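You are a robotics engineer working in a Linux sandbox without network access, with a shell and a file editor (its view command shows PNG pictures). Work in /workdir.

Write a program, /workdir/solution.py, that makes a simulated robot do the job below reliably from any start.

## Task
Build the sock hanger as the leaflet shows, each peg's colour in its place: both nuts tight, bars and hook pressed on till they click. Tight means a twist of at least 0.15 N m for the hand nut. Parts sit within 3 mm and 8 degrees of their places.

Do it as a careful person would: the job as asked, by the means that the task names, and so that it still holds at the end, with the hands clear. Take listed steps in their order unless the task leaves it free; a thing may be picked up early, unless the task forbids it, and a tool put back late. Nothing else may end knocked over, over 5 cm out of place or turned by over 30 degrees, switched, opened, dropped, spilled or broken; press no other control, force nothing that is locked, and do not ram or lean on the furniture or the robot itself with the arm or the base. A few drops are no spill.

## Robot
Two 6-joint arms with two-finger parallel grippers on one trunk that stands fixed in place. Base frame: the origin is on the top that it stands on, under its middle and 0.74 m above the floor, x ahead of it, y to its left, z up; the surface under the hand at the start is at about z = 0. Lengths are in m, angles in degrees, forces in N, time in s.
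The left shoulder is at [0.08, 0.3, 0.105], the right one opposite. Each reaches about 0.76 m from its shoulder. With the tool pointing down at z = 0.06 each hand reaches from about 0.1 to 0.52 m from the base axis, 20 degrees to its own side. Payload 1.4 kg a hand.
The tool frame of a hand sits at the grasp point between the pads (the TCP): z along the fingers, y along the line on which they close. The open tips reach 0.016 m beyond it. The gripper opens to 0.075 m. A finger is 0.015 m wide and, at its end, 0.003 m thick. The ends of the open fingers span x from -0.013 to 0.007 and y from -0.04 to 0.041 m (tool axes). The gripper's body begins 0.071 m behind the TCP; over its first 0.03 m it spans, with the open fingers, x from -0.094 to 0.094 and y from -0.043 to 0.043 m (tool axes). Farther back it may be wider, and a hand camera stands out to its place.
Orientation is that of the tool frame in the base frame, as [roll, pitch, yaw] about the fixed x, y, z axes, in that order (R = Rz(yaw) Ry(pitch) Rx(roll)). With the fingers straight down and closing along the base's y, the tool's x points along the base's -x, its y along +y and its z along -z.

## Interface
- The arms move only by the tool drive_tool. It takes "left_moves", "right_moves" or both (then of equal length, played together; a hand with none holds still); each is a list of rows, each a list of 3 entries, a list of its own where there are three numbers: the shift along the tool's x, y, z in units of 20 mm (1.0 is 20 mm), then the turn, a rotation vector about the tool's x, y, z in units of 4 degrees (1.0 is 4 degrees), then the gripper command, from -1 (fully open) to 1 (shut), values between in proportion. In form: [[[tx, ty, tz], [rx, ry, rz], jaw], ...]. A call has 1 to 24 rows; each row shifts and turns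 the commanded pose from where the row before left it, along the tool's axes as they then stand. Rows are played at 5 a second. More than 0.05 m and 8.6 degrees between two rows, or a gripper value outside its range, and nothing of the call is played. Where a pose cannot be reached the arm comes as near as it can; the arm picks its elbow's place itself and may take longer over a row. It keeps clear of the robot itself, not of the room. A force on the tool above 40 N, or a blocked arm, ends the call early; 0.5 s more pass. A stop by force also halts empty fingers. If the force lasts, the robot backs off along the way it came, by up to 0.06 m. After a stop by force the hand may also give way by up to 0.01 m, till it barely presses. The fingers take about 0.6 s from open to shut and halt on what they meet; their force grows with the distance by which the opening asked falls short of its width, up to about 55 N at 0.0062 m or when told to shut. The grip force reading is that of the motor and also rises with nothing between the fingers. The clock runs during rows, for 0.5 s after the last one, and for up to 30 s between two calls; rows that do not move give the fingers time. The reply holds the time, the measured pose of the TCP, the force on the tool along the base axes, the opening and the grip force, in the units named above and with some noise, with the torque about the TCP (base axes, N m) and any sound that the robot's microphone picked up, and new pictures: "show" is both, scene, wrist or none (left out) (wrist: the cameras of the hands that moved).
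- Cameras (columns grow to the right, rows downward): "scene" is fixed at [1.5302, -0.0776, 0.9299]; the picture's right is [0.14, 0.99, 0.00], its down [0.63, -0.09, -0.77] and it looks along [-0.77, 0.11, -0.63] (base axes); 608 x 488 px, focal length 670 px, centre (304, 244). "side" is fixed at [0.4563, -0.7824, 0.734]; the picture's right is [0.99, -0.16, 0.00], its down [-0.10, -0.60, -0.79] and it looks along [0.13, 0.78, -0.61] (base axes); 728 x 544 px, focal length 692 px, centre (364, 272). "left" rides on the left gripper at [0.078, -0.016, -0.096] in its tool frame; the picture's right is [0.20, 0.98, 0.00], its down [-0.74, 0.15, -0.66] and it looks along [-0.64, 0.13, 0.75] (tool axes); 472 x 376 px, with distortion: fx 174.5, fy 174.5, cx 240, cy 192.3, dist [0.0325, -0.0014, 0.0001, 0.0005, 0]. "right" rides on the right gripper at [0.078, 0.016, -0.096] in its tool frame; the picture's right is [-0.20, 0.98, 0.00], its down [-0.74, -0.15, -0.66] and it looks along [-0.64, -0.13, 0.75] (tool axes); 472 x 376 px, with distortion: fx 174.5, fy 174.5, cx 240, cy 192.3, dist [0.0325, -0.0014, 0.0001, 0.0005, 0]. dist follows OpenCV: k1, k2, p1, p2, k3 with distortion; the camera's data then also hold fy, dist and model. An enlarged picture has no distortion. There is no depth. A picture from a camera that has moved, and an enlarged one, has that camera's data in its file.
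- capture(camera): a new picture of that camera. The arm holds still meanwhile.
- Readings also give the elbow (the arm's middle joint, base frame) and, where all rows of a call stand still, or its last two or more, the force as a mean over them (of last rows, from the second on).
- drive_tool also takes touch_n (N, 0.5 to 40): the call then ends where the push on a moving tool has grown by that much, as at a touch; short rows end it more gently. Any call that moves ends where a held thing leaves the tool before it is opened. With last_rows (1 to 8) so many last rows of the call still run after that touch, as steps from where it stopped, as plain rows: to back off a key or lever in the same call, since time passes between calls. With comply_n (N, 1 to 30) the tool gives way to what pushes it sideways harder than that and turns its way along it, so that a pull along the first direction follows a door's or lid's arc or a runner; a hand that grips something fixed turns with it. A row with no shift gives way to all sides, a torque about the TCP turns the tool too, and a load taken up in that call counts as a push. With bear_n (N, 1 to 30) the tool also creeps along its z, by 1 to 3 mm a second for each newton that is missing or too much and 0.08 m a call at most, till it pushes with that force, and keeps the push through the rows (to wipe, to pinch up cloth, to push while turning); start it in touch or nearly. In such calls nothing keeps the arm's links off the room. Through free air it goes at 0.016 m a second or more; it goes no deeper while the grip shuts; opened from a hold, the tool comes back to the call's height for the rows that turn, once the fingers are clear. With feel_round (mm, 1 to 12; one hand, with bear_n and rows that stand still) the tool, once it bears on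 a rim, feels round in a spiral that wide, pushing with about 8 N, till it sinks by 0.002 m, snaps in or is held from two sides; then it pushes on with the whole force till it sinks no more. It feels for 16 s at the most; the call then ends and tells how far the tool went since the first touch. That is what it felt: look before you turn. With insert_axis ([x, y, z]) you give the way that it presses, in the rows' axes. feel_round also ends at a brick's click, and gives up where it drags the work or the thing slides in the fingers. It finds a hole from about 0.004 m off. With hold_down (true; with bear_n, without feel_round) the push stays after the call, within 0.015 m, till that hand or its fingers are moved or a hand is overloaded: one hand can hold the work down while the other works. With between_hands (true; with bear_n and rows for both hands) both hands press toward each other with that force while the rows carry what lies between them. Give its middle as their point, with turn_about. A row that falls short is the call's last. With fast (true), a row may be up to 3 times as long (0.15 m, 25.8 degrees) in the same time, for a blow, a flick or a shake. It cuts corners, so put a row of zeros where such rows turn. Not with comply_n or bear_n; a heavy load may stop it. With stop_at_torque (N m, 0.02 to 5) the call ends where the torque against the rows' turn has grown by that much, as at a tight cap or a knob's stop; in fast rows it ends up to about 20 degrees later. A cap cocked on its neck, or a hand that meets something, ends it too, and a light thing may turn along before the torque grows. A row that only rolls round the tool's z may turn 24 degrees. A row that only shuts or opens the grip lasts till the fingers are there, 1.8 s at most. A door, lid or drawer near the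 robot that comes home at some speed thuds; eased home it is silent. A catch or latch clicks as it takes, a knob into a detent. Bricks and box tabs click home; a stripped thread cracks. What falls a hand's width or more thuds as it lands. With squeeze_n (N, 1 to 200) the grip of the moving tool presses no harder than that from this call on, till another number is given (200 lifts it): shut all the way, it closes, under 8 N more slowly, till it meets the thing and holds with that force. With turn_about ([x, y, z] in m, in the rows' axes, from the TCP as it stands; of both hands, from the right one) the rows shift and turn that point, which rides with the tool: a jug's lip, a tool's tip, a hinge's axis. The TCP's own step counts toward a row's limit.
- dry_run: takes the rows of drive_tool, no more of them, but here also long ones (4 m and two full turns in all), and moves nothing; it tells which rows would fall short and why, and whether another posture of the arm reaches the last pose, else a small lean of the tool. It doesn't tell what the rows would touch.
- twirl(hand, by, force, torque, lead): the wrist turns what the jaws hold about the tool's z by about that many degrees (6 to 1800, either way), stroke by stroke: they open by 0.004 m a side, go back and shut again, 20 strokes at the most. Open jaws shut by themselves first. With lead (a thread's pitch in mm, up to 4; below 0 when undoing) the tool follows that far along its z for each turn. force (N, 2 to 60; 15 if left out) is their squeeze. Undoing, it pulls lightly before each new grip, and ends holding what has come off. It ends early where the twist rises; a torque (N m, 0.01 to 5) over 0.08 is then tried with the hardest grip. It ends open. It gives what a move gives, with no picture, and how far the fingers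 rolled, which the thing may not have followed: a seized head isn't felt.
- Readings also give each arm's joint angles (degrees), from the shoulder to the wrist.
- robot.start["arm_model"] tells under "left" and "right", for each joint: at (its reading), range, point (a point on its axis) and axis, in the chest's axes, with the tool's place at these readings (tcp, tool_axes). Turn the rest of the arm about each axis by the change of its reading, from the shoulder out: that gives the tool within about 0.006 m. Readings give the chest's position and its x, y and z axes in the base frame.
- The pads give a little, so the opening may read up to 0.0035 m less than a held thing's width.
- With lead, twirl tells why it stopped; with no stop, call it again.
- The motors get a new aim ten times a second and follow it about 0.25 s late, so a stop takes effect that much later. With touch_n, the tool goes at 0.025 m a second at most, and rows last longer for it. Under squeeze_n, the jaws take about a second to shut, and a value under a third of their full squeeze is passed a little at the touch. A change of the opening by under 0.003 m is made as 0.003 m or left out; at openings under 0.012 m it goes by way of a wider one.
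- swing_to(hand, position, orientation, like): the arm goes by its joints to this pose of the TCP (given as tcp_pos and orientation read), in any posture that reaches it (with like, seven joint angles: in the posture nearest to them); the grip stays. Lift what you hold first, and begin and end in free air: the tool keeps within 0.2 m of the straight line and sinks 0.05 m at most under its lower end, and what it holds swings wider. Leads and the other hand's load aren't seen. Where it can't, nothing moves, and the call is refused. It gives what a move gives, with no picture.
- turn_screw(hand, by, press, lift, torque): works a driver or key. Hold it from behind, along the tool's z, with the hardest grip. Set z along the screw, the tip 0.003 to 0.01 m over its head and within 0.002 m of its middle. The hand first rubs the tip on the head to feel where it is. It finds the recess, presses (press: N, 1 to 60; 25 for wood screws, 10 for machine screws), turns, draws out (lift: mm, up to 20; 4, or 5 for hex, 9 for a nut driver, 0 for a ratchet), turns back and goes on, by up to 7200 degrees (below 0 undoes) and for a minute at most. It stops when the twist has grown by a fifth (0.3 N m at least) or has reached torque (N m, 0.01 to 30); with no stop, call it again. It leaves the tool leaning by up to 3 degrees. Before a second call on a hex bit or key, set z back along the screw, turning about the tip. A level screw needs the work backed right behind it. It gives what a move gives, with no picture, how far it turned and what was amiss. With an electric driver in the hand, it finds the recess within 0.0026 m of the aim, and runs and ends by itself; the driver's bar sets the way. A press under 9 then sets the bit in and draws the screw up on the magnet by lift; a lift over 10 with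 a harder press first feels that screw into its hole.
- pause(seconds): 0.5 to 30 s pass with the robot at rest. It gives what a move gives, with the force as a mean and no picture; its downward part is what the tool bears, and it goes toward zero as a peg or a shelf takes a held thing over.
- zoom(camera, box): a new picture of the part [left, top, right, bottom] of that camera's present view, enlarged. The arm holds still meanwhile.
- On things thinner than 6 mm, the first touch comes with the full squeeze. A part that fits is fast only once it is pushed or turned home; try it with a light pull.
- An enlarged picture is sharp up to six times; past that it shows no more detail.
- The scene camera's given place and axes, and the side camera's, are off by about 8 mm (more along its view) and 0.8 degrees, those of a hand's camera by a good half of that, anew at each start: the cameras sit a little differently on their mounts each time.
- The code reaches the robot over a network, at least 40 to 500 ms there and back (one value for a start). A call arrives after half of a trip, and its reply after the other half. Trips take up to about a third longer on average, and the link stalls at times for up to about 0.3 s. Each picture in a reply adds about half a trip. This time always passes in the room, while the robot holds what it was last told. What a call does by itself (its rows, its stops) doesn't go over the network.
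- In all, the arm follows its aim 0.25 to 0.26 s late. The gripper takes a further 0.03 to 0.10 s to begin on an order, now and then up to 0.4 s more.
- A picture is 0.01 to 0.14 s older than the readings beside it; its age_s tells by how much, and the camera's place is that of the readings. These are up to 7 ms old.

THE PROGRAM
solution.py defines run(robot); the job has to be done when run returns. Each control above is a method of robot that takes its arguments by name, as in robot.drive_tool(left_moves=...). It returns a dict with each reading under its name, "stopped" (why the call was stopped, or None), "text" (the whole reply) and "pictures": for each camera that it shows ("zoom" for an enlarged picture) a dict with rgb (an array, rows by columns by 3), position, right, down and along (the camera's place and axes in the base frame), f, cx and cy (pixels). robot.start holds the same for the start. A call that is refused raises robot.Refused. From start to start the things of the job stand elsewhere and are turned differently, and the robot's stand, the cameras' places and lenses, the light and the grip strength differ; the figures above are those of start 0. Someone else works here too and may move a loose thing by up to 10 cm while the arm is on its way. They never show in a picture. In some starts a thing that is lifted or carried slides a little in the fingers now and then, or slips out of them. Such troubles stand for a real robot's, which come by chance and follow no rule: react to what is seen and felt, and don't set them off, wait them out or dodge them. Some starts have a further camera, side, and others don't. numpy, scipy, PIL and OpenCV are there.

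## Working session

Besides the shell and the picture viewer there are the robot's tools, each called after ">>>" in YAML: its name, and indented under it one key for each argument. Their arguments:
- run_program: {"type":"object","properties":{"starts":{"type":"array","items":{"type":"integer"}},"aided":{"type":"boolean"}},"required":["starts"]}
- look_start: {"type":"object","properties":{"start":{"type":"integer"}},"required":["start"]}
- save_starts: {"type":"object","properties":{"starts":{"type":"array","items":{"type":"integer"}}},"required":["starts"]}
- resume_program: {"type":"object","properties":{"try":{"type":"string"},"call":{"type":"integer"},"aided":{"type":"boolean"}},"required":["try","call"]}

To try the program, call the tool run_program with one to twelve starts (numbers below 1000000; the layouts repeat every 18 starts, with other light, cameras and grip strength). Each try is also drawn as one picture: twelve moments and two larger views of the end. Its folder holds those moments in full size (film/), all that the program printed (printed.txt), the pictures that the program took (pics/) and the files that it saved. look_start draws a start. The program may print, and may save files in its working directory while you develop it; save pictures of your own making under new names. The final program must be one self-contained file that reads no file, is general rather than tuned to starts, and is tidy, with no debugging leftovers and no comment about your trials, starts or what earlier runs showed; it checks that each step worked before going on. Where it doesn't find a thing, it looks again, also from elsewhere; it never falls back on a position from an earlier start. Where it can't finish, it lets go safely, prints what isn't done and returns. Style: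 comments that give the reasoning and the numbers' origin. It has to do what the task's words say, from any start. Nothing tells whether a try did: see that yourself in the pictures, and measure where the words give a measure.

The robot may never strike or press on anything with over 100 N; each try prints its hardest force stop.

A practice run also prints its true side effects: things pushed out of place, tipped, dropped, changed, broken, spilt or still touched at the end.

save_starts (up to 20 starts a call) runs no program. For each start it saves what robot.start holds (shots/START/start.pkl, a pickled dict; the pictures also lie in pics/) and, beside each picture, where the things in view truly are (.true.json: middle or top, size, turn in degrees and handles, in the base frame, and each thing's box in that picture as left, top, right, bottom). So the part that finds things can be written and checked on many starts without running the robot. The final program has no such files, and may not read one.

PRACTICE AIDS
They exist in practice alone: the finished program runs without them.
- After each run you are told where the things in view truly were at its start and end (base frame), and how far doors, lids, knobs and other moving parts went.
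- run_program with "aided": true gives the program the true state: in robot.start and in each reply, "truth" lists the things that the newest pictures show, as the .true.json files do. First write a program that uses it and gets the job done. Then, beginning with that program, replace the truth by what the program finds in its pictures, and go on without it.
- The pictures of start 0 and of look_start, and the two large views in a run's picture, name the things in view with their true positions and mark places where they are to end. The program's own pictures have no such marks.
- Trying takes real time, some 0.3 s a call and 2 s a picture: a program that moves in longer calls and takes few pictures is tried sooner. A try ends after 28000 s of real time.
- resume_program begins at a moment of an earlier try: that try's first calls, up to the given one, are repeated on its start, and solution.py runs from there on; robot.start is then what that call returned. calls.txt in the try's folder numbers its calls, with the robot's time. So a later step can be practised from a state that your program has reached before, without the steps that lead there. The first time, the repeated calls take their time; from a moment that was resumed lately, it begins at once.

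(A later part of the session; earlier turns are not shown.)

```bash
cd /workdir; cat src/60_arm.py src/50_things.py
```

```text
# ---------------------------------------------------------------- the arms

class Trouble(Exception):
    """A step did not work out."""


class Camera:
    def __init__(self, name, picture, frame):
        self.name, self.frame = name, frame
        self.f, self.centre = picture['f'], np.array([picture['cx'], picture['cy']])
        self.size = np.array(np.shape(picture['rgb'])[1::-1])

    def box_round(self, points):
        """The part of the picture that holds these points, in the picture's own shape."""
        local = apply(inv(self.frame.world()), points)
        pixels = np.clip(self.centre + self.f * local[:, :2] / np.maximum(local[:, 2:], 0.01), 0, self.size)
        half = self.size / 2 * np.clip(np.max(np.ptp(pixels, axis=0) / self.size), 1 / 6, 1)
        middle = np.clip((pixels.min(0) + pixels.max(0)) / 2, half, self.size - half)
        return [int(round(v)) for v in (*(middle - half), *(middle + half))]


class Arm:
    """Joint vectors come in three kinds: as aimed (`aim`), as read (`q`), and as they truly are.
    Friction parts the first two; offsets, sag and play part the last two."""

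    STIFFNESS = np.array([80, 80, 80, 10, 10, 10])  # N m a radian, from pressing on the mat
    MASSES = np.array([1.3, 0.85, 0.8, 0.8])  # kg, rough: the three links and the hand
    # How far a joint's aim is ahead of it, when it comes to rest going back and going forth.
    LAG = np.array([[-0.25, -1.3, -0.7, -0.64, -0.37, -0.25], [0.25, 0.75, 0.42, 0.22, 0.31, 0.25]]) * DEG
    BAND = (LAG[1] - LAG[0]) / 2
    SCATTER = np.array([0.1, 0.13, 0.4, 0.38, 0.1, 0.1]) * DEG  # how much that differs from move to move
    BASE, OFFSET, SAG, SLACK, PLAY = (slice(i, i + 6) for i in range(0, 30, 6))
    SLACK_SIZE = np.array([0.135, 0.01, 0.01, 0.01, 0.06, 0.05]) * DEG  # weight takes it up in the middle joints
    PLAY_SIZE = np.array([0.1, 0.15, 0.2, 0.3, 0.25, 0.25]) * DEG
    ERROR_SIZES = np.r_[np.array([14, 8, 4]) * MM, np.array([0.4, 0.5, 1]) * DEG, np.array([0.5, 0.7, 0.7, 3, 1.8, 2.8]) * DEG,
                        np.array([0.01, 0.1, 0.15, 0.8, 0.8, 0.8]) * DEG, 0.5 * SLACK_SIZE, PLAY_SIZE]

    def __init__(self, robot, side):
        start, self.robot, self.side = robot.start, robot, side
        self.kin = Kinematics(start['arm_model'][side], start['chest position'])
        if side == 'right':
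            self.kin.low[0] = -48 * DEG  # any farther, the hand is past the table's edge, among things that aren't mapped
        self.errors, self.slack = np.zeros(30), np.zeros(6)
        self.errors[self.SLACK] = self.SLACK_SIZE
        self.errors[self.SAG] = np.array([0, 0.1, 0.15, 0.6, 0.6, 0.6]) * DEG
        self.lag, self.lag_var = self.LAG.copy(), np.tile(0.3 * self.BAND, (2, 1)) ** 2

        self.hand = Frame(self.tool_reading(start), name=side)
        self.told_mount = inv(self.hand.T) @ camera_pose(start['pictures'][side])
        self.camera = Camera(side, start['pictures'][side], Frame(self.told_mount.copy(), spread(5, 0.5), self.hand))
        self.palm = Frame(np.eye(4), None, self.hand, palm_shape(self.told_mount), 'palm')
        self.palm_skin = self.palm.shape.skin(16 * MM)
        self.fingers = [Frame(np.eye(4), None, self.hand, FINGER_SHAPES[s], 'finger') for s in (-1, 1)]
        self.links = [Frame(np.eye(4), shape=shape, name='link') for shape in LINK_SHAPES]
        self.foot = Frame(shift(*self.kin.base), shape=FOOT_SHAPE, name='foot')
        self.aim, self.jaw, self.load, self.held = None, -1.0, None, 0.0
        self.bear()

        # The hand is degrees off its reading; yet pointing down straight ahead, its tips are off by millimetres only.
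        self.q = self.seen_at = self.kin.joints(self.hand.T) * (0, 1, 1, 1, 0, 0)
        cov, rates = np.diag(self.ERROR_SIZES ** 2), self.error_rates()[:3]
        self.cov = self.first_cov = cov - cov @ rates.T @ np.linalg.solve(rates @ cov @ rates.T + (7 * MM) ** 2 * np.eye(3), rates @ cov)
        self.strayed = 0.0
        self.read(start)

    def bodies(self):
        return [self.palm] + self.fingers + self.links

    # --- where the hand truly is

    def bear(self, force=(0, 0, 0), point=(0, 0, 0)):
        """From now on the joints are aimed so as to stand a force (base axes) at a point of the tool."""
        self.outer = np.array(force, float), np.array(point, float)

    def outer_torques(self, q):
        force, point = self.outer
        return force @ self.kin.jacobian(q, apply(self.kin.tool(q), point))[:3]

    def strength(self, q, point):
        """How hard a point of the tool can press down. A joint that is aimed 23 degrees past its place
        counts as blocked, and the robot stops at 40 N, which its reading reaches some newtons early."""
        levers = self.kin.jacobian(q, apply(self.kin.tool(q), point))[2]
        return min(34.0, 20 * DEG / np.abs(levers / self.STIFFNESS).max())

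    def torques(self, q):
        T, points, axes = self.kin.chain(q)
        centres = np.r_[(points[1:4] + points[2:5]) / 2, [apply(T, (-0.035, 0, -0.1))]]
        weights = np.einsum('jk,jmk->jm', axes, np.cross(centres - points[:, None], -9.81 * UP)) * self.MASSES
        return np.sum(weights * (np.arange(4) >= np.array([0, 0, 1, 2, 3, 3])[:, None]), 1) + self.outer_torques(q)

    def bend(self, q, way=0):
        """True joints less read ones. In its gear's slack a joint lags the way that it last went."""
        return (self.errors[self.OFFSET] + self.errors[self.PLAY] + self.errors[self.SAG] * self.torques(q)
                - self.errors[self.SLACK] * np.where(way, way, self.slack))

    def base(self):
        return step_pose(shift(*self.kin.base), self.errors[self.BASE]) @ shift(*-self.kin.base)

    def joints(self, tools=None):
        """True joints for true tool poses (the present one if left out)."""
        return self.kin.joints(inv(self.base()) @ (self.hand.T if tools is None else tools))

    def reading_for(self, true, way=0):
        return true - self.bend(true - self.bend(self.q), way)

    def error_rates(self):
        """How the hand moves, along its own axes, with each of the errors."""
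        true = self.q + self.bend(self.q)
        T, J = self.kin.tool(true), self.kin.jacobian(true)
        base = np.eye(6)
        base[:3, 3:] = np.cross(np.eye(3), T[:3, 3] - self.kin.base).T
        return np.kron(np.eye(2), T[:3, :3].T) @ np.c_[base, J, J * self.torques(self.q), -J * self.slack, J]

    def set_joints(self, q):
        # What the other errors leave over holds for some 20 degrees round the posture of the last look.
        strayed = max(self.strayed, np.abs(q - self.seen_at).max())
        scale = np.ones(30)
        scale[self.PLAY] = kept = math.exp((self.strayed - strayed) / (20 * DEG))
        moved = np.abs(q - self.q).max() > 0.1 * DEG
        self.errors, self.cov, self.strayed = self.errors * scale, self.cov * np.outer(scale, scale), strayed
        self.cov[self.PLAY, self.PLAY] += np.diag(self.PLAY_SIZE ** 2) * (1 - kept ** 2 + 0.04 * moved)
        self.slack = np.clip(self.slack + (q - self.q) / self.SLACK_SIZE, -1, 1)
        self.q = q
        self.place()

    def place(self):
        T, points, axes = self.kin.chain(self.q + self.bend(self.q))
        H = self.error_rates()
        self.hand.T, self.hand.cov = self.base() @ T, H @ self.cov @ H.T + spread(0.05, 0.02)
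        for link, a, b in zip(self.links, points[1:], points[2:]):
            link.T = self.base() @ pose(np.c_[np.cross(axes[1], unit(b - a)), axes[1], unit(b - a)], a)

    def learn_place(self, before, cov):
        """Takes a fitted pose of the hand (it was thought at `before`) into the errors."""
        gain = self.cov @ self.error_rates().T @ np.linalg.inv(self.hand.cov)
        fitted = self.hand.T
        self.cov = self.cov - gain @ (self.hand.cov - cov) @ gain.T
        self.errors = self.errors + gain @ pose_step(before, fitted)
        self.place()
        self.errors[self.PLAY] += np.nan_to_num(self.joints(fitted) - self.joints())
        self.seen_at, self.strayed = self.q, 0.0
        self.place()

    def trust(self, cov):
        self.cov = cov
        self.place()

    def tool_reading(self, reply):
        angles = Rotation.from_euler('xyz', reply[self.side + '_orientation'], degrees=True)
        return pose(angles.as_matrix(), reply[self.side + '_tcp_pos'])

    def read(self, reply):
        # The tool's pose is told ten times finer than the joint angles are.
        q = self.kin.joints(self.tool_reading(reply))
        told = self.kin.from_reading(reply[self.side + '_joint angles'])
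        self.set_joints(q if np.all(np.abs(q - told) < 0.5 * DEG) else told)
        self.width, self.force = reply[self.side + '_grip_width'], np.array(reply[self.side + '_wrist_force'])
        self.torque = np.array(reply[self.side + '_wrist_torque'])
        for finger, side in zip(self.fingers, (-1, 1)):
            finger.T = shift(y=side * self.width / 2)

    # --- the arm as an obstacle

    def skin(self, opening):
        return np.concatenate([self.palm_skin] + [FINGER_SKINS[s] + (0, s * opening / 2, 0) for s in (-1, 1)])

    def layout(self, joints):
        """Tool poses, and points along the links, for a batch of true joints."""
        tools, points, _ = self.kin.chain(joints)
        parts = np.linspace(0, 1, 6)[:, None, None, None]
        along = points[:, 1:4] + parts * (points[:, 2:5] - points[:, 1:4])
        return self.base() @ tools, apply(self.base(), np.moveaxis(along, 0, 1).reshape(len(tools), -1, 3))

    # --- moving

    def aim_for(self, q, way=0):
        """The aim that brings the readings to q, for joints that come moving this way (-1, 0 or 1)."""
        back, forth = self.lag
        return q + (back + forth + way * (forth - back)) / 2 - self.outer_torques(q) / self.STIFFNESS

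    def learn_lag(self, before, way):
        """Each joint that was sent one way shows how far it trails that way (a Kalman filter for each)."""
        self.lag_var += min(1.0, 0.003 + np.abs(self.q - before).max() / (60 * DEG)) * (0.15 * self.BAND) ** 2
        if self.aim is not None:
            gain = self.lag_var / (self.lag_var + self.SCATTER ** 2) * (np.array([[-1], [1]]) == way)
            miss = np.clip(self.aim - self.aim_for(self.q, way), -3 * self.SCATTER, 3 * self.SCATTER)
            self.lag = np.clip(self.lag + gain * miss, self.LAG - self.BAND, self.LAG + self.BAND)
            self.lag_var *= 1 - gain

    def swing(self, aim):
        """Sets the joints' aim outright, whatever it was before."""
        T = self.kin.tool(aim)
        reply = self.robot.swing_to(hand=self.side, position=T[:3, 3].tolist(), like=self.kin.to_reading(aim),
                                    orientation=Rotation.from_matrix(T[:3, :3]).as_euler('xyz', degrees=True).tolist())
        self.aim = aim
        return self.took(reply)

    def regain_aim(self):
        """Rows start from the aim, so a lost one is set anew; failing that, it is close to the readings."""
        if self.aim is None:
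            with contextlib.suppress(self.robot.Refused):
                self.swing(self.aim_for(self.q))
        if self.aim is None:
            self.aim = self.aim_for(self.q)

    def took(self, reply):
        self.read(reply)
        if reply['stopped'] or any(key.startswith(self.side + ' hand out of reach') for key in reply):
            self.aim = None  # the robot has changed the aim, and doesn't tell to what
        if self.load is not None and ('left the tool' in str(reply['stopped']) or self.width < min(2 * MM, self.held - MM)):
            part, self.load = self.load, None
            part.T, part.parent = part.world(), ROOM
            self.bear()
            raise Trouble(f'the {part.name} slipped from the fingers')
        return reply

    def nudge(self, T, free=True):
        """One step to a tool pose, each joint aimed past its mark by what friction holds back.
        A joint that is right already is aimed at its place, where friction keeps it."""
        true = self.joints(T)
        if self.kin.margin(true) < -6 * DEG:
            raise Trouble(f'out of the {self.side} arm\'s reach')
        before, step = self.q, self.reading_for(true) - self.q
        way = np.sign(step) * (np.abs(step) > 0.3 * self.SCATTER)
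        try:
            reply = self.swing(self.aim_for(self.reading_for(true, way), way))
        except self.robot.Refused as refusal:
            raise Trouble(f'the {self.side} arm would not move ({refusal})')
        self.learn_lag(before, way * free)
        return reply

    def settle(self, T, within=1.5 * MM, tries=6):
        """Nudges till the TCP is this close to a pose along each axis; every step scatters a little."""
        for _ in range(tries):
            turn = np.linalg.norm(pose_step(self.hand.T, T)[3:])
            if np.all(np.abs(T[:3, 3] - self.hand.T[:3, 3]) < within) and turn < 1.5 * DEG:
                break
            self.nudge(T)

    def play(self, aims, **options):
        """Plays joint aims as rows; an aim that is the present one holds still."""
        self.regain_aim()
        aims = list(aims)
        while True:
            tools = self.kin.tool(np.array([self.aim] + aims))
            steps = [np.round(pose_step(a, b), 9) for a, b in zip(tools, tools[1:])]
            long = [np.linalg.norm(s[:3]) > 0.049 or np.linalg.norm(s[3:]) > 8.5 * DEG for s in steps]
            if not any(long):
                break
            i = long.index(True)
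            aims.insert(i, (([self.aim] + aims)[i] + aims[i]) / 2)
        rows = [[(s[:3] / 0.02).tolist(), (s[3:] / (4 * DEG)).tolist(), float(self.jaw)] for s in steps]
        for first in range(0, len(rows), 24):
            reply = self.robot.drive_tool(**{self.side + '_moves': rows[first:first + 24]}, **options)
            self.aim = aims[:first + 24][-1]
            self.took(reply)
            if self.aim is None:
                break
        return reply

    def follow(self, path, pace=1.0, free=True, **options):
        """Goes along a dense path of true joints, easing in and out."""
        tools = self.kin.tool(path)
        steps = np.array([pose_step(a, b) for a, b in zip(tools, tools[1:])])
        cost = np.maximum(np.linalg.norm(steps[:, :3], axis=1) / 0.038, np.linalg.norm(steps[:, 3:], axis=1) / (6.5 * DEG))
        done = np.r_[0, np.cumsum(np.maximum(cost, np.abs(np.diff(path, axis=0)).max(1) / (9 * DEG)) + 1e-9)] / pace
        count = 2
        while True:
            speed = np.minimum(1, np.minimum(0.45 * np.arange(1, count + 1), 0.3 * np.arange(count, 0, -1)))
            if speed.sum() >= done[-1]:
                break
            count += 1
        marks = np.cumsum(speed) / speed.sum() * done[-1]
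        before, way, aims = self.q, np.zeros(6), []
        stuck = before
        for true in np.transpose([np.interp(marks, done, column) for column in path.T]):
            want = self.reading_for(true)
            way = np.where(np.abs(want - stuck) > 0.15 * DEG, np.sign(want - stuck), way)
            stuck = np.where(np.abs(want - stuck) > 0.15 * DEG, want, stuck)
            aims.append(np.clip(self.aim_for(self.reading_for(true, way), way), self.kin.low, self.kin.high))
        reply = self.play(aims, **options)
        self.slack = np.where(way, way, self.slack)
        self.place()
        self.learn_lag(before, way * free)
        return reply

    def line(self, A, B):
        """True joints along the straight way between two tool poses."""
        step = pose_step(A, B)
        count = int(max(np.linalg.norm(step[:3]) / 0.012, np.linalg.norm(step[3:]) / (3 * DEG))) + 2
        return self.joints(np.array([step_pose(A, part * step) for part in np.linspace(0, 1, count)]))

    def slide(self, T, pace=0.6, **options):
        path = self.line(self.hand.T, T)
        if self.kin.margin(path).min() < -6 * DEG:
            raise Trouble(f'out of the {self.side} arm\'s reach')
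        return self.follow(path, pace, **options)

    def set_jaws(self, opening, squeeze=None):
        self.jaw = float(np.clip(1 - 2 * opening / FULL_OPENING, -1, 1))
        self.regain_aim()
        return self.play([self.aim], **({'squeeze_n': squeeze} if squeeze else {}))


# ---------------------------------------------------------------- the things and the hand

# All sizes are in mm, measured on enlarged pictures. In the frames of the tray (the mat with
# its wooden holders) and of the spine, x runs along the spine, from the racks to the rails.
SPINE_TOP, MAT_TOP, RACK_TOP, RAIL_TOP = 88, 8, 76, 20
TENONS, STUD, SPINE_EYE, BAR_EYE, BEAM = (80, 135), 38, 170.1, 81.8, 14
TENON_HEIGHT, STUD_HEIGHT, PLATE, COLUMN_TOP, POST_TOP = 10, 24, 7, 46, 59
PEG_LENGTH, PEG_HEAD, NUT_HEIGHT = 58, 15, 22
RACK_ROWS, RACK_PITCH = (-228, -272), 46
COLOURS = ('blue', 'yellow', 'red')  # the pegs go by these names


def eye(x, y, z, wall, paint):
    return [box(x, (y[0], y[0] + wall), z, paint, 0.7), box(x, (y[1] - wall, y[1]), z, paint, 0.7),
            box((x[0], x[0] + wall), y, z, paint, 0.7), box((x[1] - wall, x[1]), y, z, paint, 0.7)]


def hole(x, z, radius):
    return rod((x, 0, z - 0.1), (x, 0, z + 0.02), radius, 'hole', lines='outline')


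def tray_shape():
    solids = [box(about(0, 740), about(0, 255), (-3, MAT_TOP), 'mat', 3.5),
              box((-600, 470), (-450, 190), (-5, 0), 'table', lines='none')]
    for side in (-1, 1):
        block = about(side * 107.5, 16.2)
        solids += [box(block, about(0, 40.2), (MAT_TOP, SPINE_TOP - BEAM), 'wood', 0.5),
                   box(block, (10.35, 20.1), (71, 84), 'wood', 0.5), box(block, (-20.1, -10.35), (71, 84), 'wood', 0.5),
                   box((211.7, 358), about(side * 45, 10.6), (MAT_TOP, RAIL_TOP), 'wood', 0.5)]
        solids += [box(about(x, 20), (side * 118, side * 109.8), (MAT_TOP, 74), 'wood', 0.5) for x in RACK_ROWS]
    return Shape(solids + [box(about(x, 20.2), about(0, 236), (68, RACK_TOP), 'wood', 0.5) for x in RACK_ROWS])


def spine_shape():
    solids = [box(about(0, 323), about(0, 20.6), (-BEAM, 0), 'white', 1.9)]
    for side in (-1, 1):
        solids += eye(about(side * SPINE_EYE, 19.4), about(0, 25.4), (-BEAM, 0), 3.7, 'white')
        x = side * STUD
        solids += [rod((x, 0, 0), (x, 0, 22.2), 2.9, 'brass'), rod((x, 0, 22.2), (x, 0, STUD_HEIGHT), 2.9, 'brass', 2)]
        for x in side * np.array(TENONS):
            solids += [box(about(x, 8), about(0, 8), (-1, 8), 'white', lines='outline'),
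                       taper(about(x, 8), about(0, 8), 8, about(x, 6.3), about(0, 6.3), TENON_HEIGHT, 'white')]
    return Shape(solids)


def bar_shape():
    solids = [box(about(0, 12.9), about(0, 140), (0, BEAM), 'teal', 1.6),
              box(about(0, 17), about(0, 16.3), (0, BEAM), 'teal', 0.7)]
    for side in (-1, 1):
        solids += eye(about(0, 19.7), about(side * BAR_EYE, 25.7), (0, BEAM), 4, 'teal')
    return Shape(solids)


def peg_shape(paint):
    widths = [(17.3, 0), (17.3, 16.7), (11.4, 34.8), (13.15, 42.2), (7.65, PEG_LENGTH)]
    return Shape([box(about(0, 13.7), about(0, 23.6), (0, PEG_HEAD), paint, 1.8)] +
                 [taper(about(0, 10.3), about(0, w0), -z0, about(0, 10.3), about(0, w1), -z1, paint)
                  for (w0, z0), (w1, z1) in zip(widths, widths[1:])])


def nut_shape():
    return Shape([rod((0, 0, 0), (0, 0, 7), 7.1, 'steel'), rod((0, 0, 7), (0, 0, 21), 11, 'orange', sides=24),
                  rod((0, 0, 21), (0, 0, NUT_HEIGHT), 11, 'orange', 10.2, sides=24), hole(0, NUT_HEIGHT, 3)])


def post_shape():
    return Shape([box(about(0, 100), about(0, 22.2), (0, PLATE), 'grey', 0.5),
                  rod((0, 0, PLATE), (0, 0, COLUMN_TOP), 7.5, 'grey'), rod((0, 0, COLUMN_TOP), (0, 0, 57.5), 5, 'grey'),
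                  rod((0, 0, 57.5), (0, 0, POST_TOP), 5, 'grey', 4.1), hole(-STUD, PLATE, 3.4), hole(STUD, PLATE, 3.4)])


def hook_shape():
    bend = [(19.2 * math.cos(a), 0, 58.4 + 19.2 * math.sin(a)) for a in np.linspace(239.5, -21, 11) * DEG]
    wire = [(0, 0, 20.5), (0, 0, 33.2)] + bend
    return Shape([rod((0, 0, 0), (0, 0, 20.5), 11, 'white')] +
                 [rod(a, b, 4, 'white', sides=12, lines='outline') for a, b in zip(wire, wire[1:])])


# The leaflet's frame lies under the middle of its front edge, with y to the reader.
LEAFLET_WIDTH, LEAFLET_SLOPE, LEAFLET_DEPTH, BOARD = 423, 301, 191, 3
LEAFLET_BOARD = pose(rot_x(30 * DEG), (0, 0, 4 * MM))


def leaflet_shape():
    board = box(about(0, LEAFLET_WIDTH), (-BOARD, 0), (0, LEAFLET_SLOPE), 'paper')
    return Shape([Solid(*np.split(apply(LEAFLET_BOARD, board.corners), 2), 'paper', lines='outline'),
                  box(about(0, 420), (-LEAFLET_DEPTH, -3), (0, 4), 'paper', lines='outline'),
                  *(taper(about(x, 3), (-182, -4), 4, about(x, 3), about(-117, 3), 196, 'paper', 'none') for x in (-130, 130))])


SHAPES = {'tray': tray_shape(), 'spine': spine_shape(), 'bar': bar_shape(), 'nut': nut_shape(),
          'post': post_shape(), 'hook': hook_shape(), 'leaflet': leaflet_shape(),
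          **{paint: peg_shape(paint) for paint in COLOURS}}
SKINS = {name: shape.skin(0.03 if name == 'leaflet' else 0.008) for name, shape in SHAPES.items() if name != 'tray'}

# Sections of a finger along the tool's z: z, both ends in x, inner and outer face from the pad.
FINGER = [(13, -5.2, 6, 0.1, 2.1), (11, -7.3, 6.4, 0.2, 2.4), (-3, -19.8, 6.4, 0.4, 4.6),
          (-17, -32.5, 6.6, 1.2, 7.7), (-31, -44.5, 6.5, 2, 13.9), (-45, -61.6, 7, 3.3, 19.6),
          (-58, -95, 5, 4, 28), (-69, -95, 5, 4, 28)]
TIP, FULL_OPENING = 16, 75 * MM  # the tips touch things a little beyond where they are seen to end


def finger_shape(side):
    rings = [np.array(oblong((x0, x1), (side * y0, side * y1), z)) * MM for z, x0, x1, y0, y1 in FINGER]
    return Shape([Solid(a, b, 'black', lines='outline' if b[0, 2] > -50 * MM else 'none')
                  for a, b in zip(rings, rings[1:])])


def palm_shape(mount):
    """The gripper's body, and the camera on its stalk: a 20 mm cube just behind the lens."""
    cube = box(about(0, 21), about(0, 21), about(-15.5, 21), 'black').corners
    return Shape([box((-95, 7), about(0, 90), (-88, -67), 'black', lines='none'),
                  rod((-44, 0, -88), (-44, 0, -195), 28.2, 'black', lines='outline'),
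                  rod((-20, 0, -116), apply(mount, cube.mean(0)) / MM, 6, 'clear', sides=4, lines='none'),
                  Solid(*np.split(apply(mount, cube), 2), 'clear', lines='none')])


FINGER_SHAPES = {side: finger_shape(side) for side in (-1, 1)}
FINGER_SKINS = {side: np.r_[FINGER_SHAPES[side].skin(11 * MM),
                            np.array([(x, side * y, TIP) for x in (-5, 6) for y in (0, 3)]) * MM] for side in (-1, 1)}

# The arm's three links and its foot as round bars, and the post between the arms.
LINK_RADIUS = 0.046
LINK_SHAPES = [Shape([rod((0, 0, -30), (0, 0, length / MM + 30), LINK_RADIUS / MM, 'white', sides=8, lines='none')])
               for length in (UPPER_ARM, FOREARM, WRIST)]
FOOT_SHAPE = Shape([rod((0, 0, -105), (0, 0, 0), 42, 'black', sides=8, lines='none'),
                    box(about(0, 70.6), about(0, 200), (-105, -103), 'black', lines='outline'),
                    box(about(0, 76), about(0, 204), (-105, -35), 'clear', lines='none')])
TRUNK_SHAPE = Shape([rod((0, 0, z0), (0, 0, z1), r0, 'black', r1, sides=12, lines='none')
                     for z0, z1, r0, r1 in ((0, 50, 51, 51), (50, 115, 46, 27), (115, 900, 22, 22))])
```

```bash
cd /workdir; cat src/30_vision.py
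```

```text
# ---------------------------------------------------------------- fitting shapes to pictures

class Frame:
    """A pose that is known only so well (cov), perhaps riding on another frame."""

    def __init__(self, T, cov=None, parent=None, shape=None, name=''):
        self.T, self.cov, self.parent, self.shape, self.name = T, cov, parent, shape, name

    def world(self):
        return self.T if self.parent is None else self.parent.world() @ self.T

    def chain(self):
        return [self] + (self.parent.chain() if self.parent else [])


ROOM = Frame(np.eye(4))


def colour_features(rgb):
    """Log brightness and two chroma values; shading changes only the first."""
    rgb = np.asarray(rgb, np.float32) + 14  # the offset keeps the grain of dark areas small
    total = rgb.sum(-1)
    return np.stack([0.5 * np.log(total), 2.2 * (rgb[..., 0] - rgb[..., 2]) / total,
                     1.3 * (2 * rgb[..., 1] - rgb[..., 0] - rgb[..., 2]) / total], -1)


PAINT_FEATURES = colour_features(list(PAINT.values()))


def camera_pose(picture):
    axes = np.array([picture['right'], picture['down'], picture['along']], float).T
    return pose(Rotation.from_matrix(axes).as_matrix(), picture['position'])


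class View:
    """A picture without distortion, and the frame of the camera that took it."""

    def __init__(self, picture, eye):
        self.rgb, self.eye = np.asarray(picture['rgb']), eye
        self.f, self.centre = picture['f'], np.array([picture['cx'], picture['cy']]) - 0.5
        self.size = np.array(self.rgb.shape[1::-1])
        self.blurred, self.shades = {}, []

    def features(self, blur):
        if blur not in self.blurred:
            self.blurred[blur] = colour_features(cv2.GaussianBlur(self.rgb.astype(np.float32), (0, 0), blur))
        return self.blurred[blur]

    def pixels(self, points):
        local = apply(inv(self.eye.world()), points)
        return self.centre + self.f * local[..., :2] / np.maximum(local[..., 2:], 1e-3)

    def rays(self, pixels):
        flat = (np.asarray(pixels, float) - self.centre) / self.f
        return unit(np.concatenate([flat, np.ones_like(flat[..., :1])], -1)) @ self.eye.world()[:3, :3].T

    def shows(self, body):
        """Whether the ball round a body reaches into the picture."""
        x, y, z = apply(inv(self.eye.world()) @ body.world(), body.shape.middle)
        low, high = -self.centre / self.f, (self.size - self.centre) / self.f
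        inside = np.r_[(x, y) - low * z, high * z - (x, y)] / np.hypot(1, np.r_[low, high])
        return min(inside.min(), z) > -body.shape.radius

    def on_level(self, pixels, height):
        rays, origin = self.rays(pixels), self.eye.world()[:3, 3]
        return origin + rays * (height - origin[2]) / rays[..., 2:]


def first_hits(bodies, origin, rays, own=None, skip=None):
    distance, paint = np.full(len(rays), np.inf), np.full(len(rays), -1)
    for body in bodies:
        T = body.world()
        start = (origin - T[:3, 3]) @ T[:3, :3]
        to_middle = T[:3, :3] @ (body.shape.middle - start)
        beside = to_middle @ to_middle - np.maximum(rays @ to_middle, 0) ** 2
        near = np.nonzero(beside < body.shape.radius ** 2)[0]
        if len(near):
            d, p = body.shape.cast(start, rays[near] @ T[:3, :3], skip[near] if body is own else None)
            paint[near], distance[near] = np.where(d < distance[near], p, paint[near]), np.minimum(d, distance[near])
    return distance, paint


class Outline:
    """Points along those edges of a body that a view should show, with the colour step
    that is to be expected across each."""

    def __init__(self, view, body, scene, spacing):
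        self.view, self.body = view, body
        shape, to_body = body.shape, inv(body.world()) @ view.eye.world()
        eye, to_cam = to_body[:3, 3], inv(to_body)
        sight = (shape.a + shape.b) / 2 - eye
        front1, front2 = np.sum(shape.n1 * sight, 1) < 0, np.sum(shape.n2 * sight, 1) < 0
        edges = np.nonzero(shape.drawn & ((front1 != front2) | (front1 & shape.sharp)))[0]
        a, b = apply(to_cam, shape.a[edges]), apply(to_cam, shape.b[edges])

        # Cut the edges to the field of view, then space the points evenly in the picture.
        low, high = (4 - view.centre) / view.f, (view.size - 5 - view.centre) / view.f
        walls = np.array([[1, 0, -low[0]], [-1, 0, high[0]], [0, 1, -low[1]], [0, -1, high[1]], [0, 0, 1]]).T
        room_a, room_b = (p @ walls - [0, 0, 0, 0, 0.015] for p in (a, b))
        cut = room_a / np.where(room_a == room_b, 1e-12, room_a - room_b)
        t0, t1 = np.where(room_a < 0, cut, 0).max(1), np.where(room_b < 0, cut, 1).min(1)
        keep = (t0 < t1) & ~((room_a < 0) & (room_b < 0)).any(1)
        edges, a, b, t0, t1 = edges[keep], a[keep], b[keep], t0[keep], t1[keep]
        a, b = a + t0[:, None] * (b - a), a + t1[:, None] * (b - a)
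        length = view.f * np.linalg.norm(a[:, :2] / a[:, 2:] - b[:, :2] / b[:, 2:], axis=1)
        count = np.floor(length / spacing + (edges * 0.618) % 1).astype(int)
        which = np.repeat(np.arange(len(edges)), count)
        s = (np.arange(len(which)) - np.repeat(np.cumsum(count) - count, count) + 0.5) / count[which]
        s = s * a[which, 2] / (s * a[which, 2] + (1 - s) * b[which, 2])
        edge, t = edges[which], t0[which] + s * (t1 - t0)[which]

        # A rounded edge shows where the line of sight grazes it; a crease shows at its crest.
        run = shape.b[edge] - shape.a[edge]
        core = shape.a[edge] + t[:, None] * run
        crest = unit(shape.n1[edge] + shape.n2[edge])
        out = unit(np.cross(run, core - eye))
        out *= np.where(np.sum(out * crest, 1) < 0, -1, 1)[:, None]
        rim = (front1 != front2)[edge]
        bulge = np.where(rim[:, None], out, crest)
        local = core + shape.r[edge, None] * bulge
        sight = (local - eye) @ body.world()[:3, :3].T
        distance = np.linalg.norm(sight, axis=1)
        behind, paint = first_hits(scene, view.eye.world()[:3, 3], unit(sight), body, shape.owner[edge])
        own = shape.paints[shape.owner[edge]]
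        slack = 0.8 * MM + 1.5 * shape.r[edge]
        seen = (behind > distance - slack) & ~((behind < distance + slack) & (paint == own))

        # Shading can reverse a small step in brightness, but hardly a large one, nor one in hue.
        step = np.where((rim & (paint >= 0))[:, None], PAINT_FEATURES[paint] - PAINT_FEATURES[own], 0)
        step[:, 1:] = np.where((rim & (paint < 0))[:, None], -PAINT_FEATURES[own, 1:], step[:, 1:])
        hued = np.linalg.norm(step[:, 1:], axis=1) > 0.3
        step[:, 0] *= np.where(hued, 0.2, np.abs(step[:, 0]) > 0.3)
        step[~hued, 1:] = 0
        self.step = unit(step)[seen]
        self.plain = (rim & (paint != own))[seen]
        self.local, self.edge, self.t, self.bulge = local[seen], edge[seen], t[seen], bulge[seen]
        normal = (out @ to_cam[:3, :3].T)[seen]
        self.normal = unit(normal[:, :2])
        self.start = view.pixels(apply(body.world(), self.local))

    def offsets(self):
        """How far each point lies outside the place where it was drawn (pixels)."""
        return np.sum((self.view.pixels(apply(self.body.world(), self.local)) - self.start) * self.normal, 1)

    def gradient(self):
        """The change of the offsets as the points move along the base axes."""
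        eye = self.view.eye.world()
        cam = apply(inv(eye) @ self.body.world(), self.local)
        rate = np.c_[self.normal, -np.sum(self.normal * cam[:, :2], 1) / cam[:, 2]] * self.view.f / cam[:, 2:]
        return rate @ eye[:3, :3].T

    def jacobian(self, free):
        points, rate = apply(self.body.world(), self.local), self.gradient()
        out = np.zeros((len(points), 6 * len(free)))
        for i, frame in enumerate(free):
            sign = (frame in self.body.chain()) - (frame in self.view.eye.chain())
            if sign:
                T = frame.world()
                out[:, 6 * i:6 * i + 6] = sign * np.c_[rate @ T[:3, :3], np.cross(points - T[:3, 3], rate) @ T[:3, :3]]
        return out

    def profile(self, steps, pitch, blur):
        """How much the picture looks like each point's edge, at `steps` places to either side."""
        along = np.arange(-steps - 1, steps + 2) * pitch
        total = 0
        for aside in (-1.5, 0.0, 1.5):
            at = (self.start + aside * pitch * self.normal[:, ::-1] * (1, -1))[:, None] + along[:, None] * self.normal[:, None]
            total = total + cv2.remap(self.view.features(blur), at.astype(np.float32), None, cv2.INTER_LINEAR,
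                                      borderMode=cv2.BORDER_REPLICATE)
        slope = (total[:, 2:] - total[:, :-2]) * (blur + 0.7) / (6 * pitch)
        size = np.linalg.norm(slope, axis=2)
        agree = np.einsum('nsk,nk->ns', slope, self.step)
        known = self.step.any(1)[:, None]
        return np.where(known, np.clip(agree, 0, None) * 0.6 + 0.4 * size * (agree > 0), 0.6 * size)


def edge_score(strength):
    return strength / (strength + 0.04)  # a slope of 0.04 is a faint edge, some four times the grain


def edge_peaks(strength, pitch, most=4):
    """Places (pixels) and strengths of the best few edges in each profile."""
    mid, before, after = strength[:, 1:-1], strength[:, :-2], strength[:, 2:]
    peak = np.where((mid > before) & (mid >= after) & (mid > 0.012), mid, 0)
    best = np.argsort(-peak, 1)[:, :most]
    mid, before, after, peak = (np.take_along_axis(v, best, 1) for v in (mid, before, after, peak))
    fine = 0.5 * (before - after) / np.minimum(before - 2 * mid + after, -1e-9)
    return (best + 1 - strength.shape[1] // 2 + np.clip(fine, -0.5, 0.5)) * pitch, peak


class Fit:
    """Moves the free frames, within their uncertainty, till the bodies' edges lie on edges
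    in the views. `scene` is all that can hide them or lie behind them."""

    NOISE = 1.2  # pixels; more than an edge's scatter, since neighbouring points err alike

    def __init__(self, views, bodies, scene, free):
        self.views, self.bodies, self.scene, self.free = views, bodies, scene, free
        self.priors = [frame.T.copy() for frame in free]
        self.prior_cov = np.zeros((6 * len(free),) * 2)
        for i, frame in enumerate(free):
            self.prior_cov[6 * i:6 * i + 6, 6 * i:6 * i + 6] = frame.cov
        self.prior_info = np.linalg.inv(self.prior_cov)
        self.cov, self.outlines, self.matched = self.prior_cov, [], {}
        self.random = np.random.default_rng(0)

    def draw(self, spacing):
        drawn = []
        for view in self.views:
            scene = [body for body in self.scene + view.shades if view.shows(body)]
            drawn += [Outline(view, body, scene, spacing) for body in self.bodies if body in scene]
        self.outlines = [o for o in drawn if len(o.local)]
        return bool(self.outlines)

    def strayed(self):
        return np.concatenate([pose_step(prior, frame.T) for prior, frame in zip(self.priors, self.free)])

    def move(self, step):
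        for i, frame in enumerate(self.free):
            frame.T = step_pose(frame.T, step[6 * i:6 * i + 6])

    def jacobian(self):
        return np.concatenate([o.jacobian(self.free) for o in self.outlines])

    def search(self, scale):
        """Tries many poses at random and closes in on the best; this gets past wrong edges
        that would trap the refinement. Returns how widely it looked (pixels)."""
        if not self.draw(9):
            return 0.0
        J, cov = self.jacobian(), self.prior_cov * scale ** 2
        width = float(np.clip(3 * np.percentile(np.sqrt(np.sum(J @ cov * J, 1)), 80), 4, 90))
        pitch = max(1.0, width / 24)
        steps = int(width / pitch) + 2
        strength = np.concatenate([o.profile(steps, pitch, round(max(1.0, 0.7 * pitch), 1)) for o in self.outlines])
        some = self.random.permutation(len(J))[:500]
        J, score = (J[some] / pitch).astype(np.float32), edge_score(strength[some]).astype(np.float32)
        score -= score.mean(1, keepdims=True)
        score[:, [0, -1]] = 0
        mean, strayed, rows = np.zeros(len(cov)), self.strayed(), np.arange(len(J)) * score.shape[1]
        for soften in (3.0, 2.2, 1.6, 1.2, 0.9, 0.6, 0.4):
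            soft = cv2.GaussianBlur(score, (2 * int(3 * soften) + 3, 1), soften).ravel()
            trials = mean + self.random.standard_normal((1200, len(cov))) @ np.linalg.cholesky(cov).T
            at = np.clip(trials.astype(np.float32) @ J.T + steps + 0.5, 0, 2 * steps).astype(np.int32)
            far = np.sum((trials + strayed) @ self.prior_info * (trials + strayed), 1)
            best = trials[np.argsort(0.1 * far - soft[at + rows].sum(1))[:40]]
            mean, cov = best[:15].mean(0), 1.2 * np.cov(best.T) + 0.08 * cov
        self.move(mean)
        return width

    def refine(self, widths):
        """Least squares on the nearest likely edges, with an ever narrower idea of near."""
        self.matched = {}
        if not self.draw(6):
            return
        steps = int(2.5 * widths[0]) + 2
        place, strength = edge_peaks(np.concatenate([o.profile(steps, 1.0, 0.9) for o in self.outlines]), 1.0)
        merit = edge_score(strength) * np.sqrt(strength / np.maximum(strength[:, :1], 1e-9))
        rows = np.arange(len(place))
        for width in widths:
            J = self.jacobian()
            miss = place - np.concatenate([o.offsets() for o in self.outlines])[:, None]
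            likely = merit * np.exp(-0.5 * (miss / width) ** 2)
            pick = likely.argmax(1)
            miss, weight = miss[rows, pick], likely[rows, pick] / self.NOISE ** 2
            self.cov = np.linalg.inv(J.T * weight @ J + self.prior_info)
            self.move(self.cov @ (J.T @ (weight * miss) - self.prior_info @ self.strayed()))
        found = np.split((np.abs(miss) < 1.5) & (strength[rows, pick] > 0.02),
                         np.cumsum([len(o.local) for o in self.outlines])[:-1])
        self.matched = {(o.view, o.body): hit[o.plain] for o, hit in zip(self.outlines, found)}

    def solve(self, tries=1):
        """Further tries start from poses drawn at random, and the one that finds most edges counts."""
        results = []
        for attempt in range(tries):
            if attempt:
                self.undo()
                self.move(np.linalg.cholesky(self.prior_cov) @ self.random.standard_normal(len(self.prior_cov)))
            scale = 1.0
            while self.search(scale) > 14 and scale > 0.05:
                scale *= 0.35
            self.refine((4, 3, 2.5, 2))
            self.refine((2, 1.5, 1.2, 1, 1))
            results.append((self.rating(), [frame.T for frame in self.free], self.cov, self.matched))
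        _, Ts, self.cov, self.matched = best_of(results)
        for frame, T in zip(self.free, Ts):
            frame.T = T
        return self

    def support(self, body=None, view=None):
        """Which share of the expected outline was found, and how many points that is of."""
        hits = [hit for (v, b), hit in self.matched.items() if body in (None, b) and view in (None, v)]
        hits = np.concatenate(hits) if hits else np.zeros(0)
        return (float(hits.mean()) if len(hits) else 0.0), len(hits)

    def rating(self):
        support, count = self.support()
        return support * count / (count + 15)

    def shows(self, body=None, least=0.4, view=None):
        """Whether enough of an outline was found; the fewer its points, the less they tell against it."""
        support, count = self.support(body, view)
        return support > least - 1 / math.sqrt(count + 1)

    def agrees(self):
        """A right fit finds 0.6 to 0.9 of the outlines in each view, and a wrong one 0.45 at most."""
        return all(self.shows(least=0.55, view=view) for view in self.views)

    def cov_of(self, frame):
        i = 6 * self.free.index(frame)
        return self.cov[i:i + 6, i:i + 6]

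    def undo(self):
        for frame, prior in zip(self.free, self.priors):
            frame.T = prior.copy()
```

```bash
cd /workdir; cat dev/hooks.py dev/replay.py dev/e28.py dev/e26.py dev/build.sh dev/pk.sh; ls runs | tail -30
```

```text
# ================= DEV HOOKS =================
import pickle,time,traceback
np.set_printoptions(precision=2,suppress=True,linewidth=190)
LOG=[]; FITS=[]; MMD=np.array([1e3]*3+[1/DEG]*3)
KIT=pose(rot_z(-45*DEG),(0.5165,-0.0075,0))
def at(u,v,z,a=0): return KIT@pose(rot_z(a*DEG),np.array([u,v,z])*MM)
def kp(u,v,z,heading,tilt,roll=0): return KIT@pose(pointing(heading*DEG,tilt*DEG,roll*DEG),np.array([u,v,z])*MM)
class Spy:
    me=None
    def __init__(s,robot): s.r=robot; s.start=robot.start; s.Refused=robot.Refused; s.n=0; s.t=robot.start.get('time',0); s.note={}; Spy.me=s; s.cell=None
    def __getattr__(s,name):
        if name.startswith('__'): raise AttributeError(name)
        f=getattr(s.r,name)
        def g(**kw):
            r=f(**kw); s.n+=1; s.t=r.get('time',s.t)
            rec={k:v for k,v in r.items() if k!='pictures'}
            rec['pictures']={c:{k:v for k,v in p.items() if k!='rgb'} for c,p in (r.get('pictures') or {}).items()}
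            for p in (r.get('pictures') or {}).values(): p['call']=s.n
            LOG.append((s.n,name,kw,rec,dict(s.note,wall=time.time())))
            if r.get('stopped'): say('STOPPED',name,r['stopped'])
            extra=[k for k in r if k not in KNOWN and name!='zoom']
            extra=[k for k in extra if not k.startswith('stop')]
            if extra: say('EXTRA',{k:r[k] for k in extra})
            return r
        return g
    def save(s):
        pickle.dump(({k:v for k,v in s.start.items() if k!='pictures'},LOG,FITS),open('log.pkl','wb'))
KNOWN={'stopped','text','time','pictures','chest position','chest axes','truth'}|{h+'_'+k for h in('left','right') for k in('tcp_pos','orientation','wrist_force','wrist_torque','grip_width','grasp_force','joint angles','elbow','mean force')}|{h+" joints allow a turn about the tool's z of" for h in('left','right')}
LINES=[]
def say(*a):
    LINES.append(f'[{Spy.me.n} {Spy.me.t:.0f}s] '+' '.join(str(x) for x in a))
_vinit=View.__init__
def _vi(self,picture,eye):
    _vinit(self,picture,eye); self.call=picture.get('call',0); self.pic={k:v for k,v in picture.items() if k!='rgb'}
View.__init__=_vi
_solve=Fit.solve
def _fs(self,tries=1):
    t=time.process_time(); _solve(self,tries)
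    FITS.append(dict(n=Spy.me.n,views=[(v.call,v.pic,v.eye.world()) for v in self.views],bodies=[(b.name,b.world(),b in self.bodies,b in self.free) for b in self.scene],
        sup={(v.call,self.scene.index(b)):(float(h.mean()) if len(h) else 0,len(h)) for (v,b),h in self.matched.items()},free=[(f.name,f.world(),np.sqrt(np.diag(self.cov_of(f)))) for f in self.free],strayed=self.strayed(),
        arms={a.side:(a.q.copy(),a.hand.T.copy(),a.camera.frame.T.copy(),a.width) for a in Spy.me.cell.arms} if Spy.me.cell else {},cpu=time.process_time()-t,note=dict(Spy.me.note)))
    st=self.strayed().reshape(-1,6)*MMD
    say('fit',len(FITS)-1,'%.2f/%d'%self.support()+('' if self.agrees() else ' BAD'+str([round(self.support(None,v)[0],2) for v in self.views]))+(' x%d'%tries if tries>1 else ''),' '.join(f'{f.name or "cam"}:{np.linalg.norm(x[:3]):.1f},{np.linalg.norm(x[3:]):.1f}'+('(%.2f/%d)'%self.support(f) if f.shape is not None else '') for f,x in zip(self.free,st)),'cpu%.1f'%FITS[-1]['cpu'])
    return self
Fit.solve=_fs
def guarded(fn,tail=25):
    def run(robot):
        rb=Spy(robot)
        try: fn(rb)
        except Exception: say(traceback.format_exc()[-900:])
        finally:
            rb.save(); open('trace.txt','w').write('\n'.join(LINES)+'\n'); print('\n'.join(LINES[-tail:] if tail else [l for l in LINES if '] fit ' not in l][-12:]))
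    return run
ROW=[['blue','yellow','yellow','blue','blue'],['yellow','red','blue','yellow','red']]
def known_survey(rb):
    c=TOP()(rb); rb.cell=c
    c.tray=c.add('tray',KIT.copy()); c.spine=c.add('spine',at(0,0,88))
    for i in range(4): c.add('bar',at(222.7+41*i,0,20))
    for r in (0,1):
        for i in range(5): c.add(ROW[r][i],at(RACK_ROWS[r],46*(i-2),76))
    c.add('nut',at(30,100,8)); c.add('nut',at(-30,100,8)); c.add('post',at(-335.3,55,8,90)); c.add('hook',at(-335.2,-85,8))
    for t in c.things[1:]: t.T=inv(KIT)@t.T; t.parent=c.tray
    V=[View(rb.start['pictures'][k.name],k.frame) for k in c.fixed]; refs=list(c.things)
    c.leaflet=L=c.add('leaflet',at(-74,-173,0)); L.cov=spread((12,8,.01),(.01,.01,5))
    for v in V: c.keep(c.fit([v],[],refs))
    best=None
    for a in (-8,-4,0,4,8):
        for u in (-60,-75,-90):
            L.T=at(u,-175,0,a); L.cov=spread((6,6,.01),(.01,.01,2)); f=Fit(V,[L],c.scene(),[L]); _solve(f); s=f.support()[0]
            if best is None or s>best[0]: best=(s,L.T)
    L.T=best[1]; say('leaflet',round(best[0],2),pose_step(KIT,L.T)*MMD)
    return c
def who(c,a,q,w,load=None):
    S=c.scene(); g0=c.gaps(a,q[None],w,ignore=S,load=load,reach=.03).min(); out={'own':round(g0*1e3,1)} if g0<.0299 else {}
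    for b in S:
        g=c.gaps(a,q[None],w,ignore=[x for x in S if x is not b],load=load,reach=.03).min()
        if g<g0-1e-6: out[b.name+str(S.index(b))]=round(g*1e3,1)
    return {k:float(v) for k,v in out.items()}
_route=Cell.route
def _rt(self,arm,goal,opening,*a):
    t=time.process_time()
    try: return _route(self,arm,goal,opening,*a)
    except Trouble:
        for q in (arm.joints(),goal): say('noroute',q/DEG,who(self,arm,q,opening,arm.load))
        raise
    finally:
        if time.process_time()-t>2: say('route cpu %.1f'%(time.process_time()-t))
Cell.route=_rt
import io,base64,zlib
def _shared():
    d={'shape:'+k:v for k,v in SHAPES.items()}; d.update({'fs%d'%k:v for k,v in FINGER_SHAPES.items()}); d.update({'ls%d'%k:v for k,v in enumerate(LINK_SHAPES)})
    d.update(foot=FOOT_SHAPE,trunk=TRUNK_SHAPE,robot=Spy.me,room=ROOM,unknown=UNKNOWN_SHAPE); d.update({'cls:'+k:v for k,v in globals().items() if isinstance(v,type) and v.__module__==Cell.__module__}); return d
def checkpoint(c,name):
    ids={id(v):k for k,v in _shared().items()}
    class P(pickle.Pickler):
        def persistent_id(s,o): return ids.get(id(o))
    f=io.BytesIO(); P(f,4).dump((Spy.me.n,c)); open(f'cp_{name}.pkl','wb').write(zlib.compress(f.getvalue())); say('checkpoint',name)
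def restore(rb):
    sh=_shared()
    class U(pickle.Unpickler):
        def persistent_load(s,k): return sh[k]
    rb.n,c=U(io.BytesIO(zlib.decompress(base64.b64decode(CHECKPOINT)))).load(); rb.cell=c
    for a in c.arms:
        if len(a.errors)==24:
            C=np.diag(np.r_[np.zeros(18),(.5*a.SLACK_SIZE)**2,np.zeros(6)]); ix=np.r_[0:18,24:30]; C[np.ix_(ix,ix)]=a.cov; a.cov=C; a.errors=np.r_[a.errors[:18],a.SLACK_SIZE,a.errors[18:]]; a.slack=np.zeros(6)
    c.__class__=TOP()
    for t in c.things[1:]:
        if t.parent is None: t.parent=ROOM
    c.tray.parent=ROOM; c.arms[1].kin.low[0]=-48*DEG
    if not hasattr(c,'fast'): c.fast=set(); c.colours=COLOURS
    for a in c.arms:
        a.held=getattr(a,'held',0)
        if not hasattr(a,'first_cov'): a.first_cov=np.diag(a.ERROR_SIZES**2)
        if not hasattr(a,'lag_var'): a.lag,a.lag_var,a.seen_at,a.strayed=a.LAG.copy(),np.tile(0.3*a.BAND,(2,1))**2,a.q,0.0
    if type(rb.r).__name__=='Mock': rb.r.adopt(c)
    return c
def TOP(): return globals().get('Job') or Handling
def names(c,n): return [t for t in c.things if t.name==n]
def truth(rb,name):
    for e in LOG[::-1]:
        if 'truth' in e[3]: return [t for t in e[3]['truth'] if name in str(t.get('name'))]

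def tilt(T): return round(math.degrees(math.acos(-T[2,2]))),round(math.degrees(math.atan2(T[1,2],T[0,2]))),(apply(T,(.006,0,.016))*1e3).round()

def stages(c,first=None,last=None,skip=()):
    S=c.steps(); N=[n for n,f in S]
    for n,f in S[N.index(first) if first else 0:N.index(last)+1 if last else None]:
        if n not in skip: t=time.process_time(); f(); checkpoint(c,n); say('cpu',round(time.process_time()-t))
"""Replays a logged run offline: calls get the logged replies, whatever their arguments."""
import sys,os,glob,json,pickle
os.chdir('/workdir')
exec(compile(''.join(open(f).read() for f in sorted(glob.glob('src/*.py'))+['dev/hooks.py']),'/tmp/all.py','exec'))
open('/tmp/all.py','w').write(''.join(open(f).read() for f in sorted(glob.glob('src/*.py'))+['dev/hooks.py']))
sys.path.insert(0,'/workdir/dev')
from montage import montage
class End(BaseException): pass
def rgb(f): return cv2.imread(f)[:,:,::-1].copy()
class Replay:
    class Refused(Exception): pass
    def __init__(s,d,upto=10**9):
        s.d=d=d if '/' in d else 'runs/'+d; S,s.log,s.fits=pickle.load(open(d+'/log.pkl','rb')); s.i=0; s.upto=upto
        S['pictures']={os.path.basename(f)[4:-4]:dict(json.load(open(f[:-4]+'.json')),rgb=rgb(f)) for f in glob.glob(d+'/pics/000_*.png')}
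        s.start=S
        fs=sorted(glob.glob(d+'/pics/*_zoom.png'),key=lambda f:int(os.path.basename(f).split('_')[0])); ns=[e[0] for e in s.log if e[1]=='zoom']
        s.files=dict(zip(ns,fs[len(fs)-len(ns):]))
    def seek(s,n): s.i=[e[0] for e in s.log].index(n+1)
    def __getattr__(s,name):
        if name.startswith('__'): raise AttributeError(name)
        def g(**kw):
            if s.i>=len(s.log) or s.log[s.i][0]>s.upto: raise End('end of log')
            n,nm,k,r,note=s.log[s.i]
            if nm!=name or k.get('camera')!=kw.get('camera'): raise End(f'diverged at {n}: logged {nm} {k.get("camera")}, asked {name} {kw.get("camera")}')
            s.i+=1; r=dict(r)
            if nm=='zoom': r['pictures']={'zoom':dict(r['pictures']['zoom'],rgb=rgb(s.files[n]))}
            return r
        return g
def replay(d,cpname=None,upto=10**9):
    global CHECKPOINT
    LINES.clear(); LOG.clear(); FITS.clear()
    r=Replay(d,upto); rb=Spy(r)
    if cpname:
        CHECKPOINT=base64.b64encode(open(cpname if '/' in cpname else f'{r.d}/cp_{cpname}.pkl','rb').read()); c=restore(rb)
        if rb.n<r.log[-1][0]: r.seek(rb.n)
    else: c=Job(rb); rb.cell=c
    return c
def checkpoint(c,name): pass
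def overlay(view,bodies,scene,scale=1,spacing=3):
    im=cv2.resize(view.rgb[:,:,::-1].copy(),None,fx=scale,fy=scale,interpolation=cv2.INTER_CUBIC)
    scene=[b for b in scene if view.shows(b)]
    for b in bodies:
        if not view.shows(b): continue
        o=Outline(view,b,scene,spacing/scale)
        for (u,v),pl in zip(o.start,o.plain):
            im[min(int((v+.5)*scale),im.shape[0]-1),min(int((u+.5)*scale),im.shape[1]-1)]=(0,255,0) if pl else (255,0,255)
    return im
def put(a,q,w=None):
    q=a.joints(q) if np.ndim(q)==2 else q
    a.q=a.reading_for(q); a.q=a.reading_for(q); a.place()
    if w is not None:
        a.width=w
        for f,s in zip(a.fingers,(-1,1)): f.T=shift(y=s*w/2)
def main(rb):
    c=Job(rb); rb.cell=c
    stages(c)
run=guarded(main,2)
def main(rb):
    c=restore(rb); stages(c,'back')
run=guarded(main,0)
#!/bin/bash
# build.sh [experiment.py [checkpoint.pkl]]
cd /workdir
if [ -n "$1" ]; then cat src/*.py dev/hooks.py "$1" > solution.py; else cat src/*.py > solution.py; fi
if [ -n "$2" ]; then echo "CHECKPOINT='$(base64 -w0 $2)'" >> solution.py; fi
#!/bin/bash
# pk.sh RUN kind nth : the pecks of one placement, compactly
grep -v "\] fit " /workdir/runs/$1/trace.txt | awk -v k="plan $2" -v n=$3 'index($0,"] plan "){on=0} index($0,k){i++; if(i==n)on=1} on' | sed -E 's/ +/ /g; s/\[ /[/g; s/ \]/]/g; s/ [0-9]+s\]/]/; s/ roll.*//' | awk '/ over /{o=$0; next} / peck /{sub(/^\[[0-9]+\]/,""); print o, $0; next} {print}' | cut -c1-${4:-175}
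037_start17
037_start2
037_start3
037_start5
037_start6
037_start9
038_start0
038_start1
038_start10
038_start11
038_start14
038_start2
038_start3
038_start4
038_start5
038_start6
038_start8
038_start9
039_start0
039_start1
039_start10
039_start12
039_start13
039_start14
039_start3
039_start4
039_start5
039_start6
039_start8
039_start9
```

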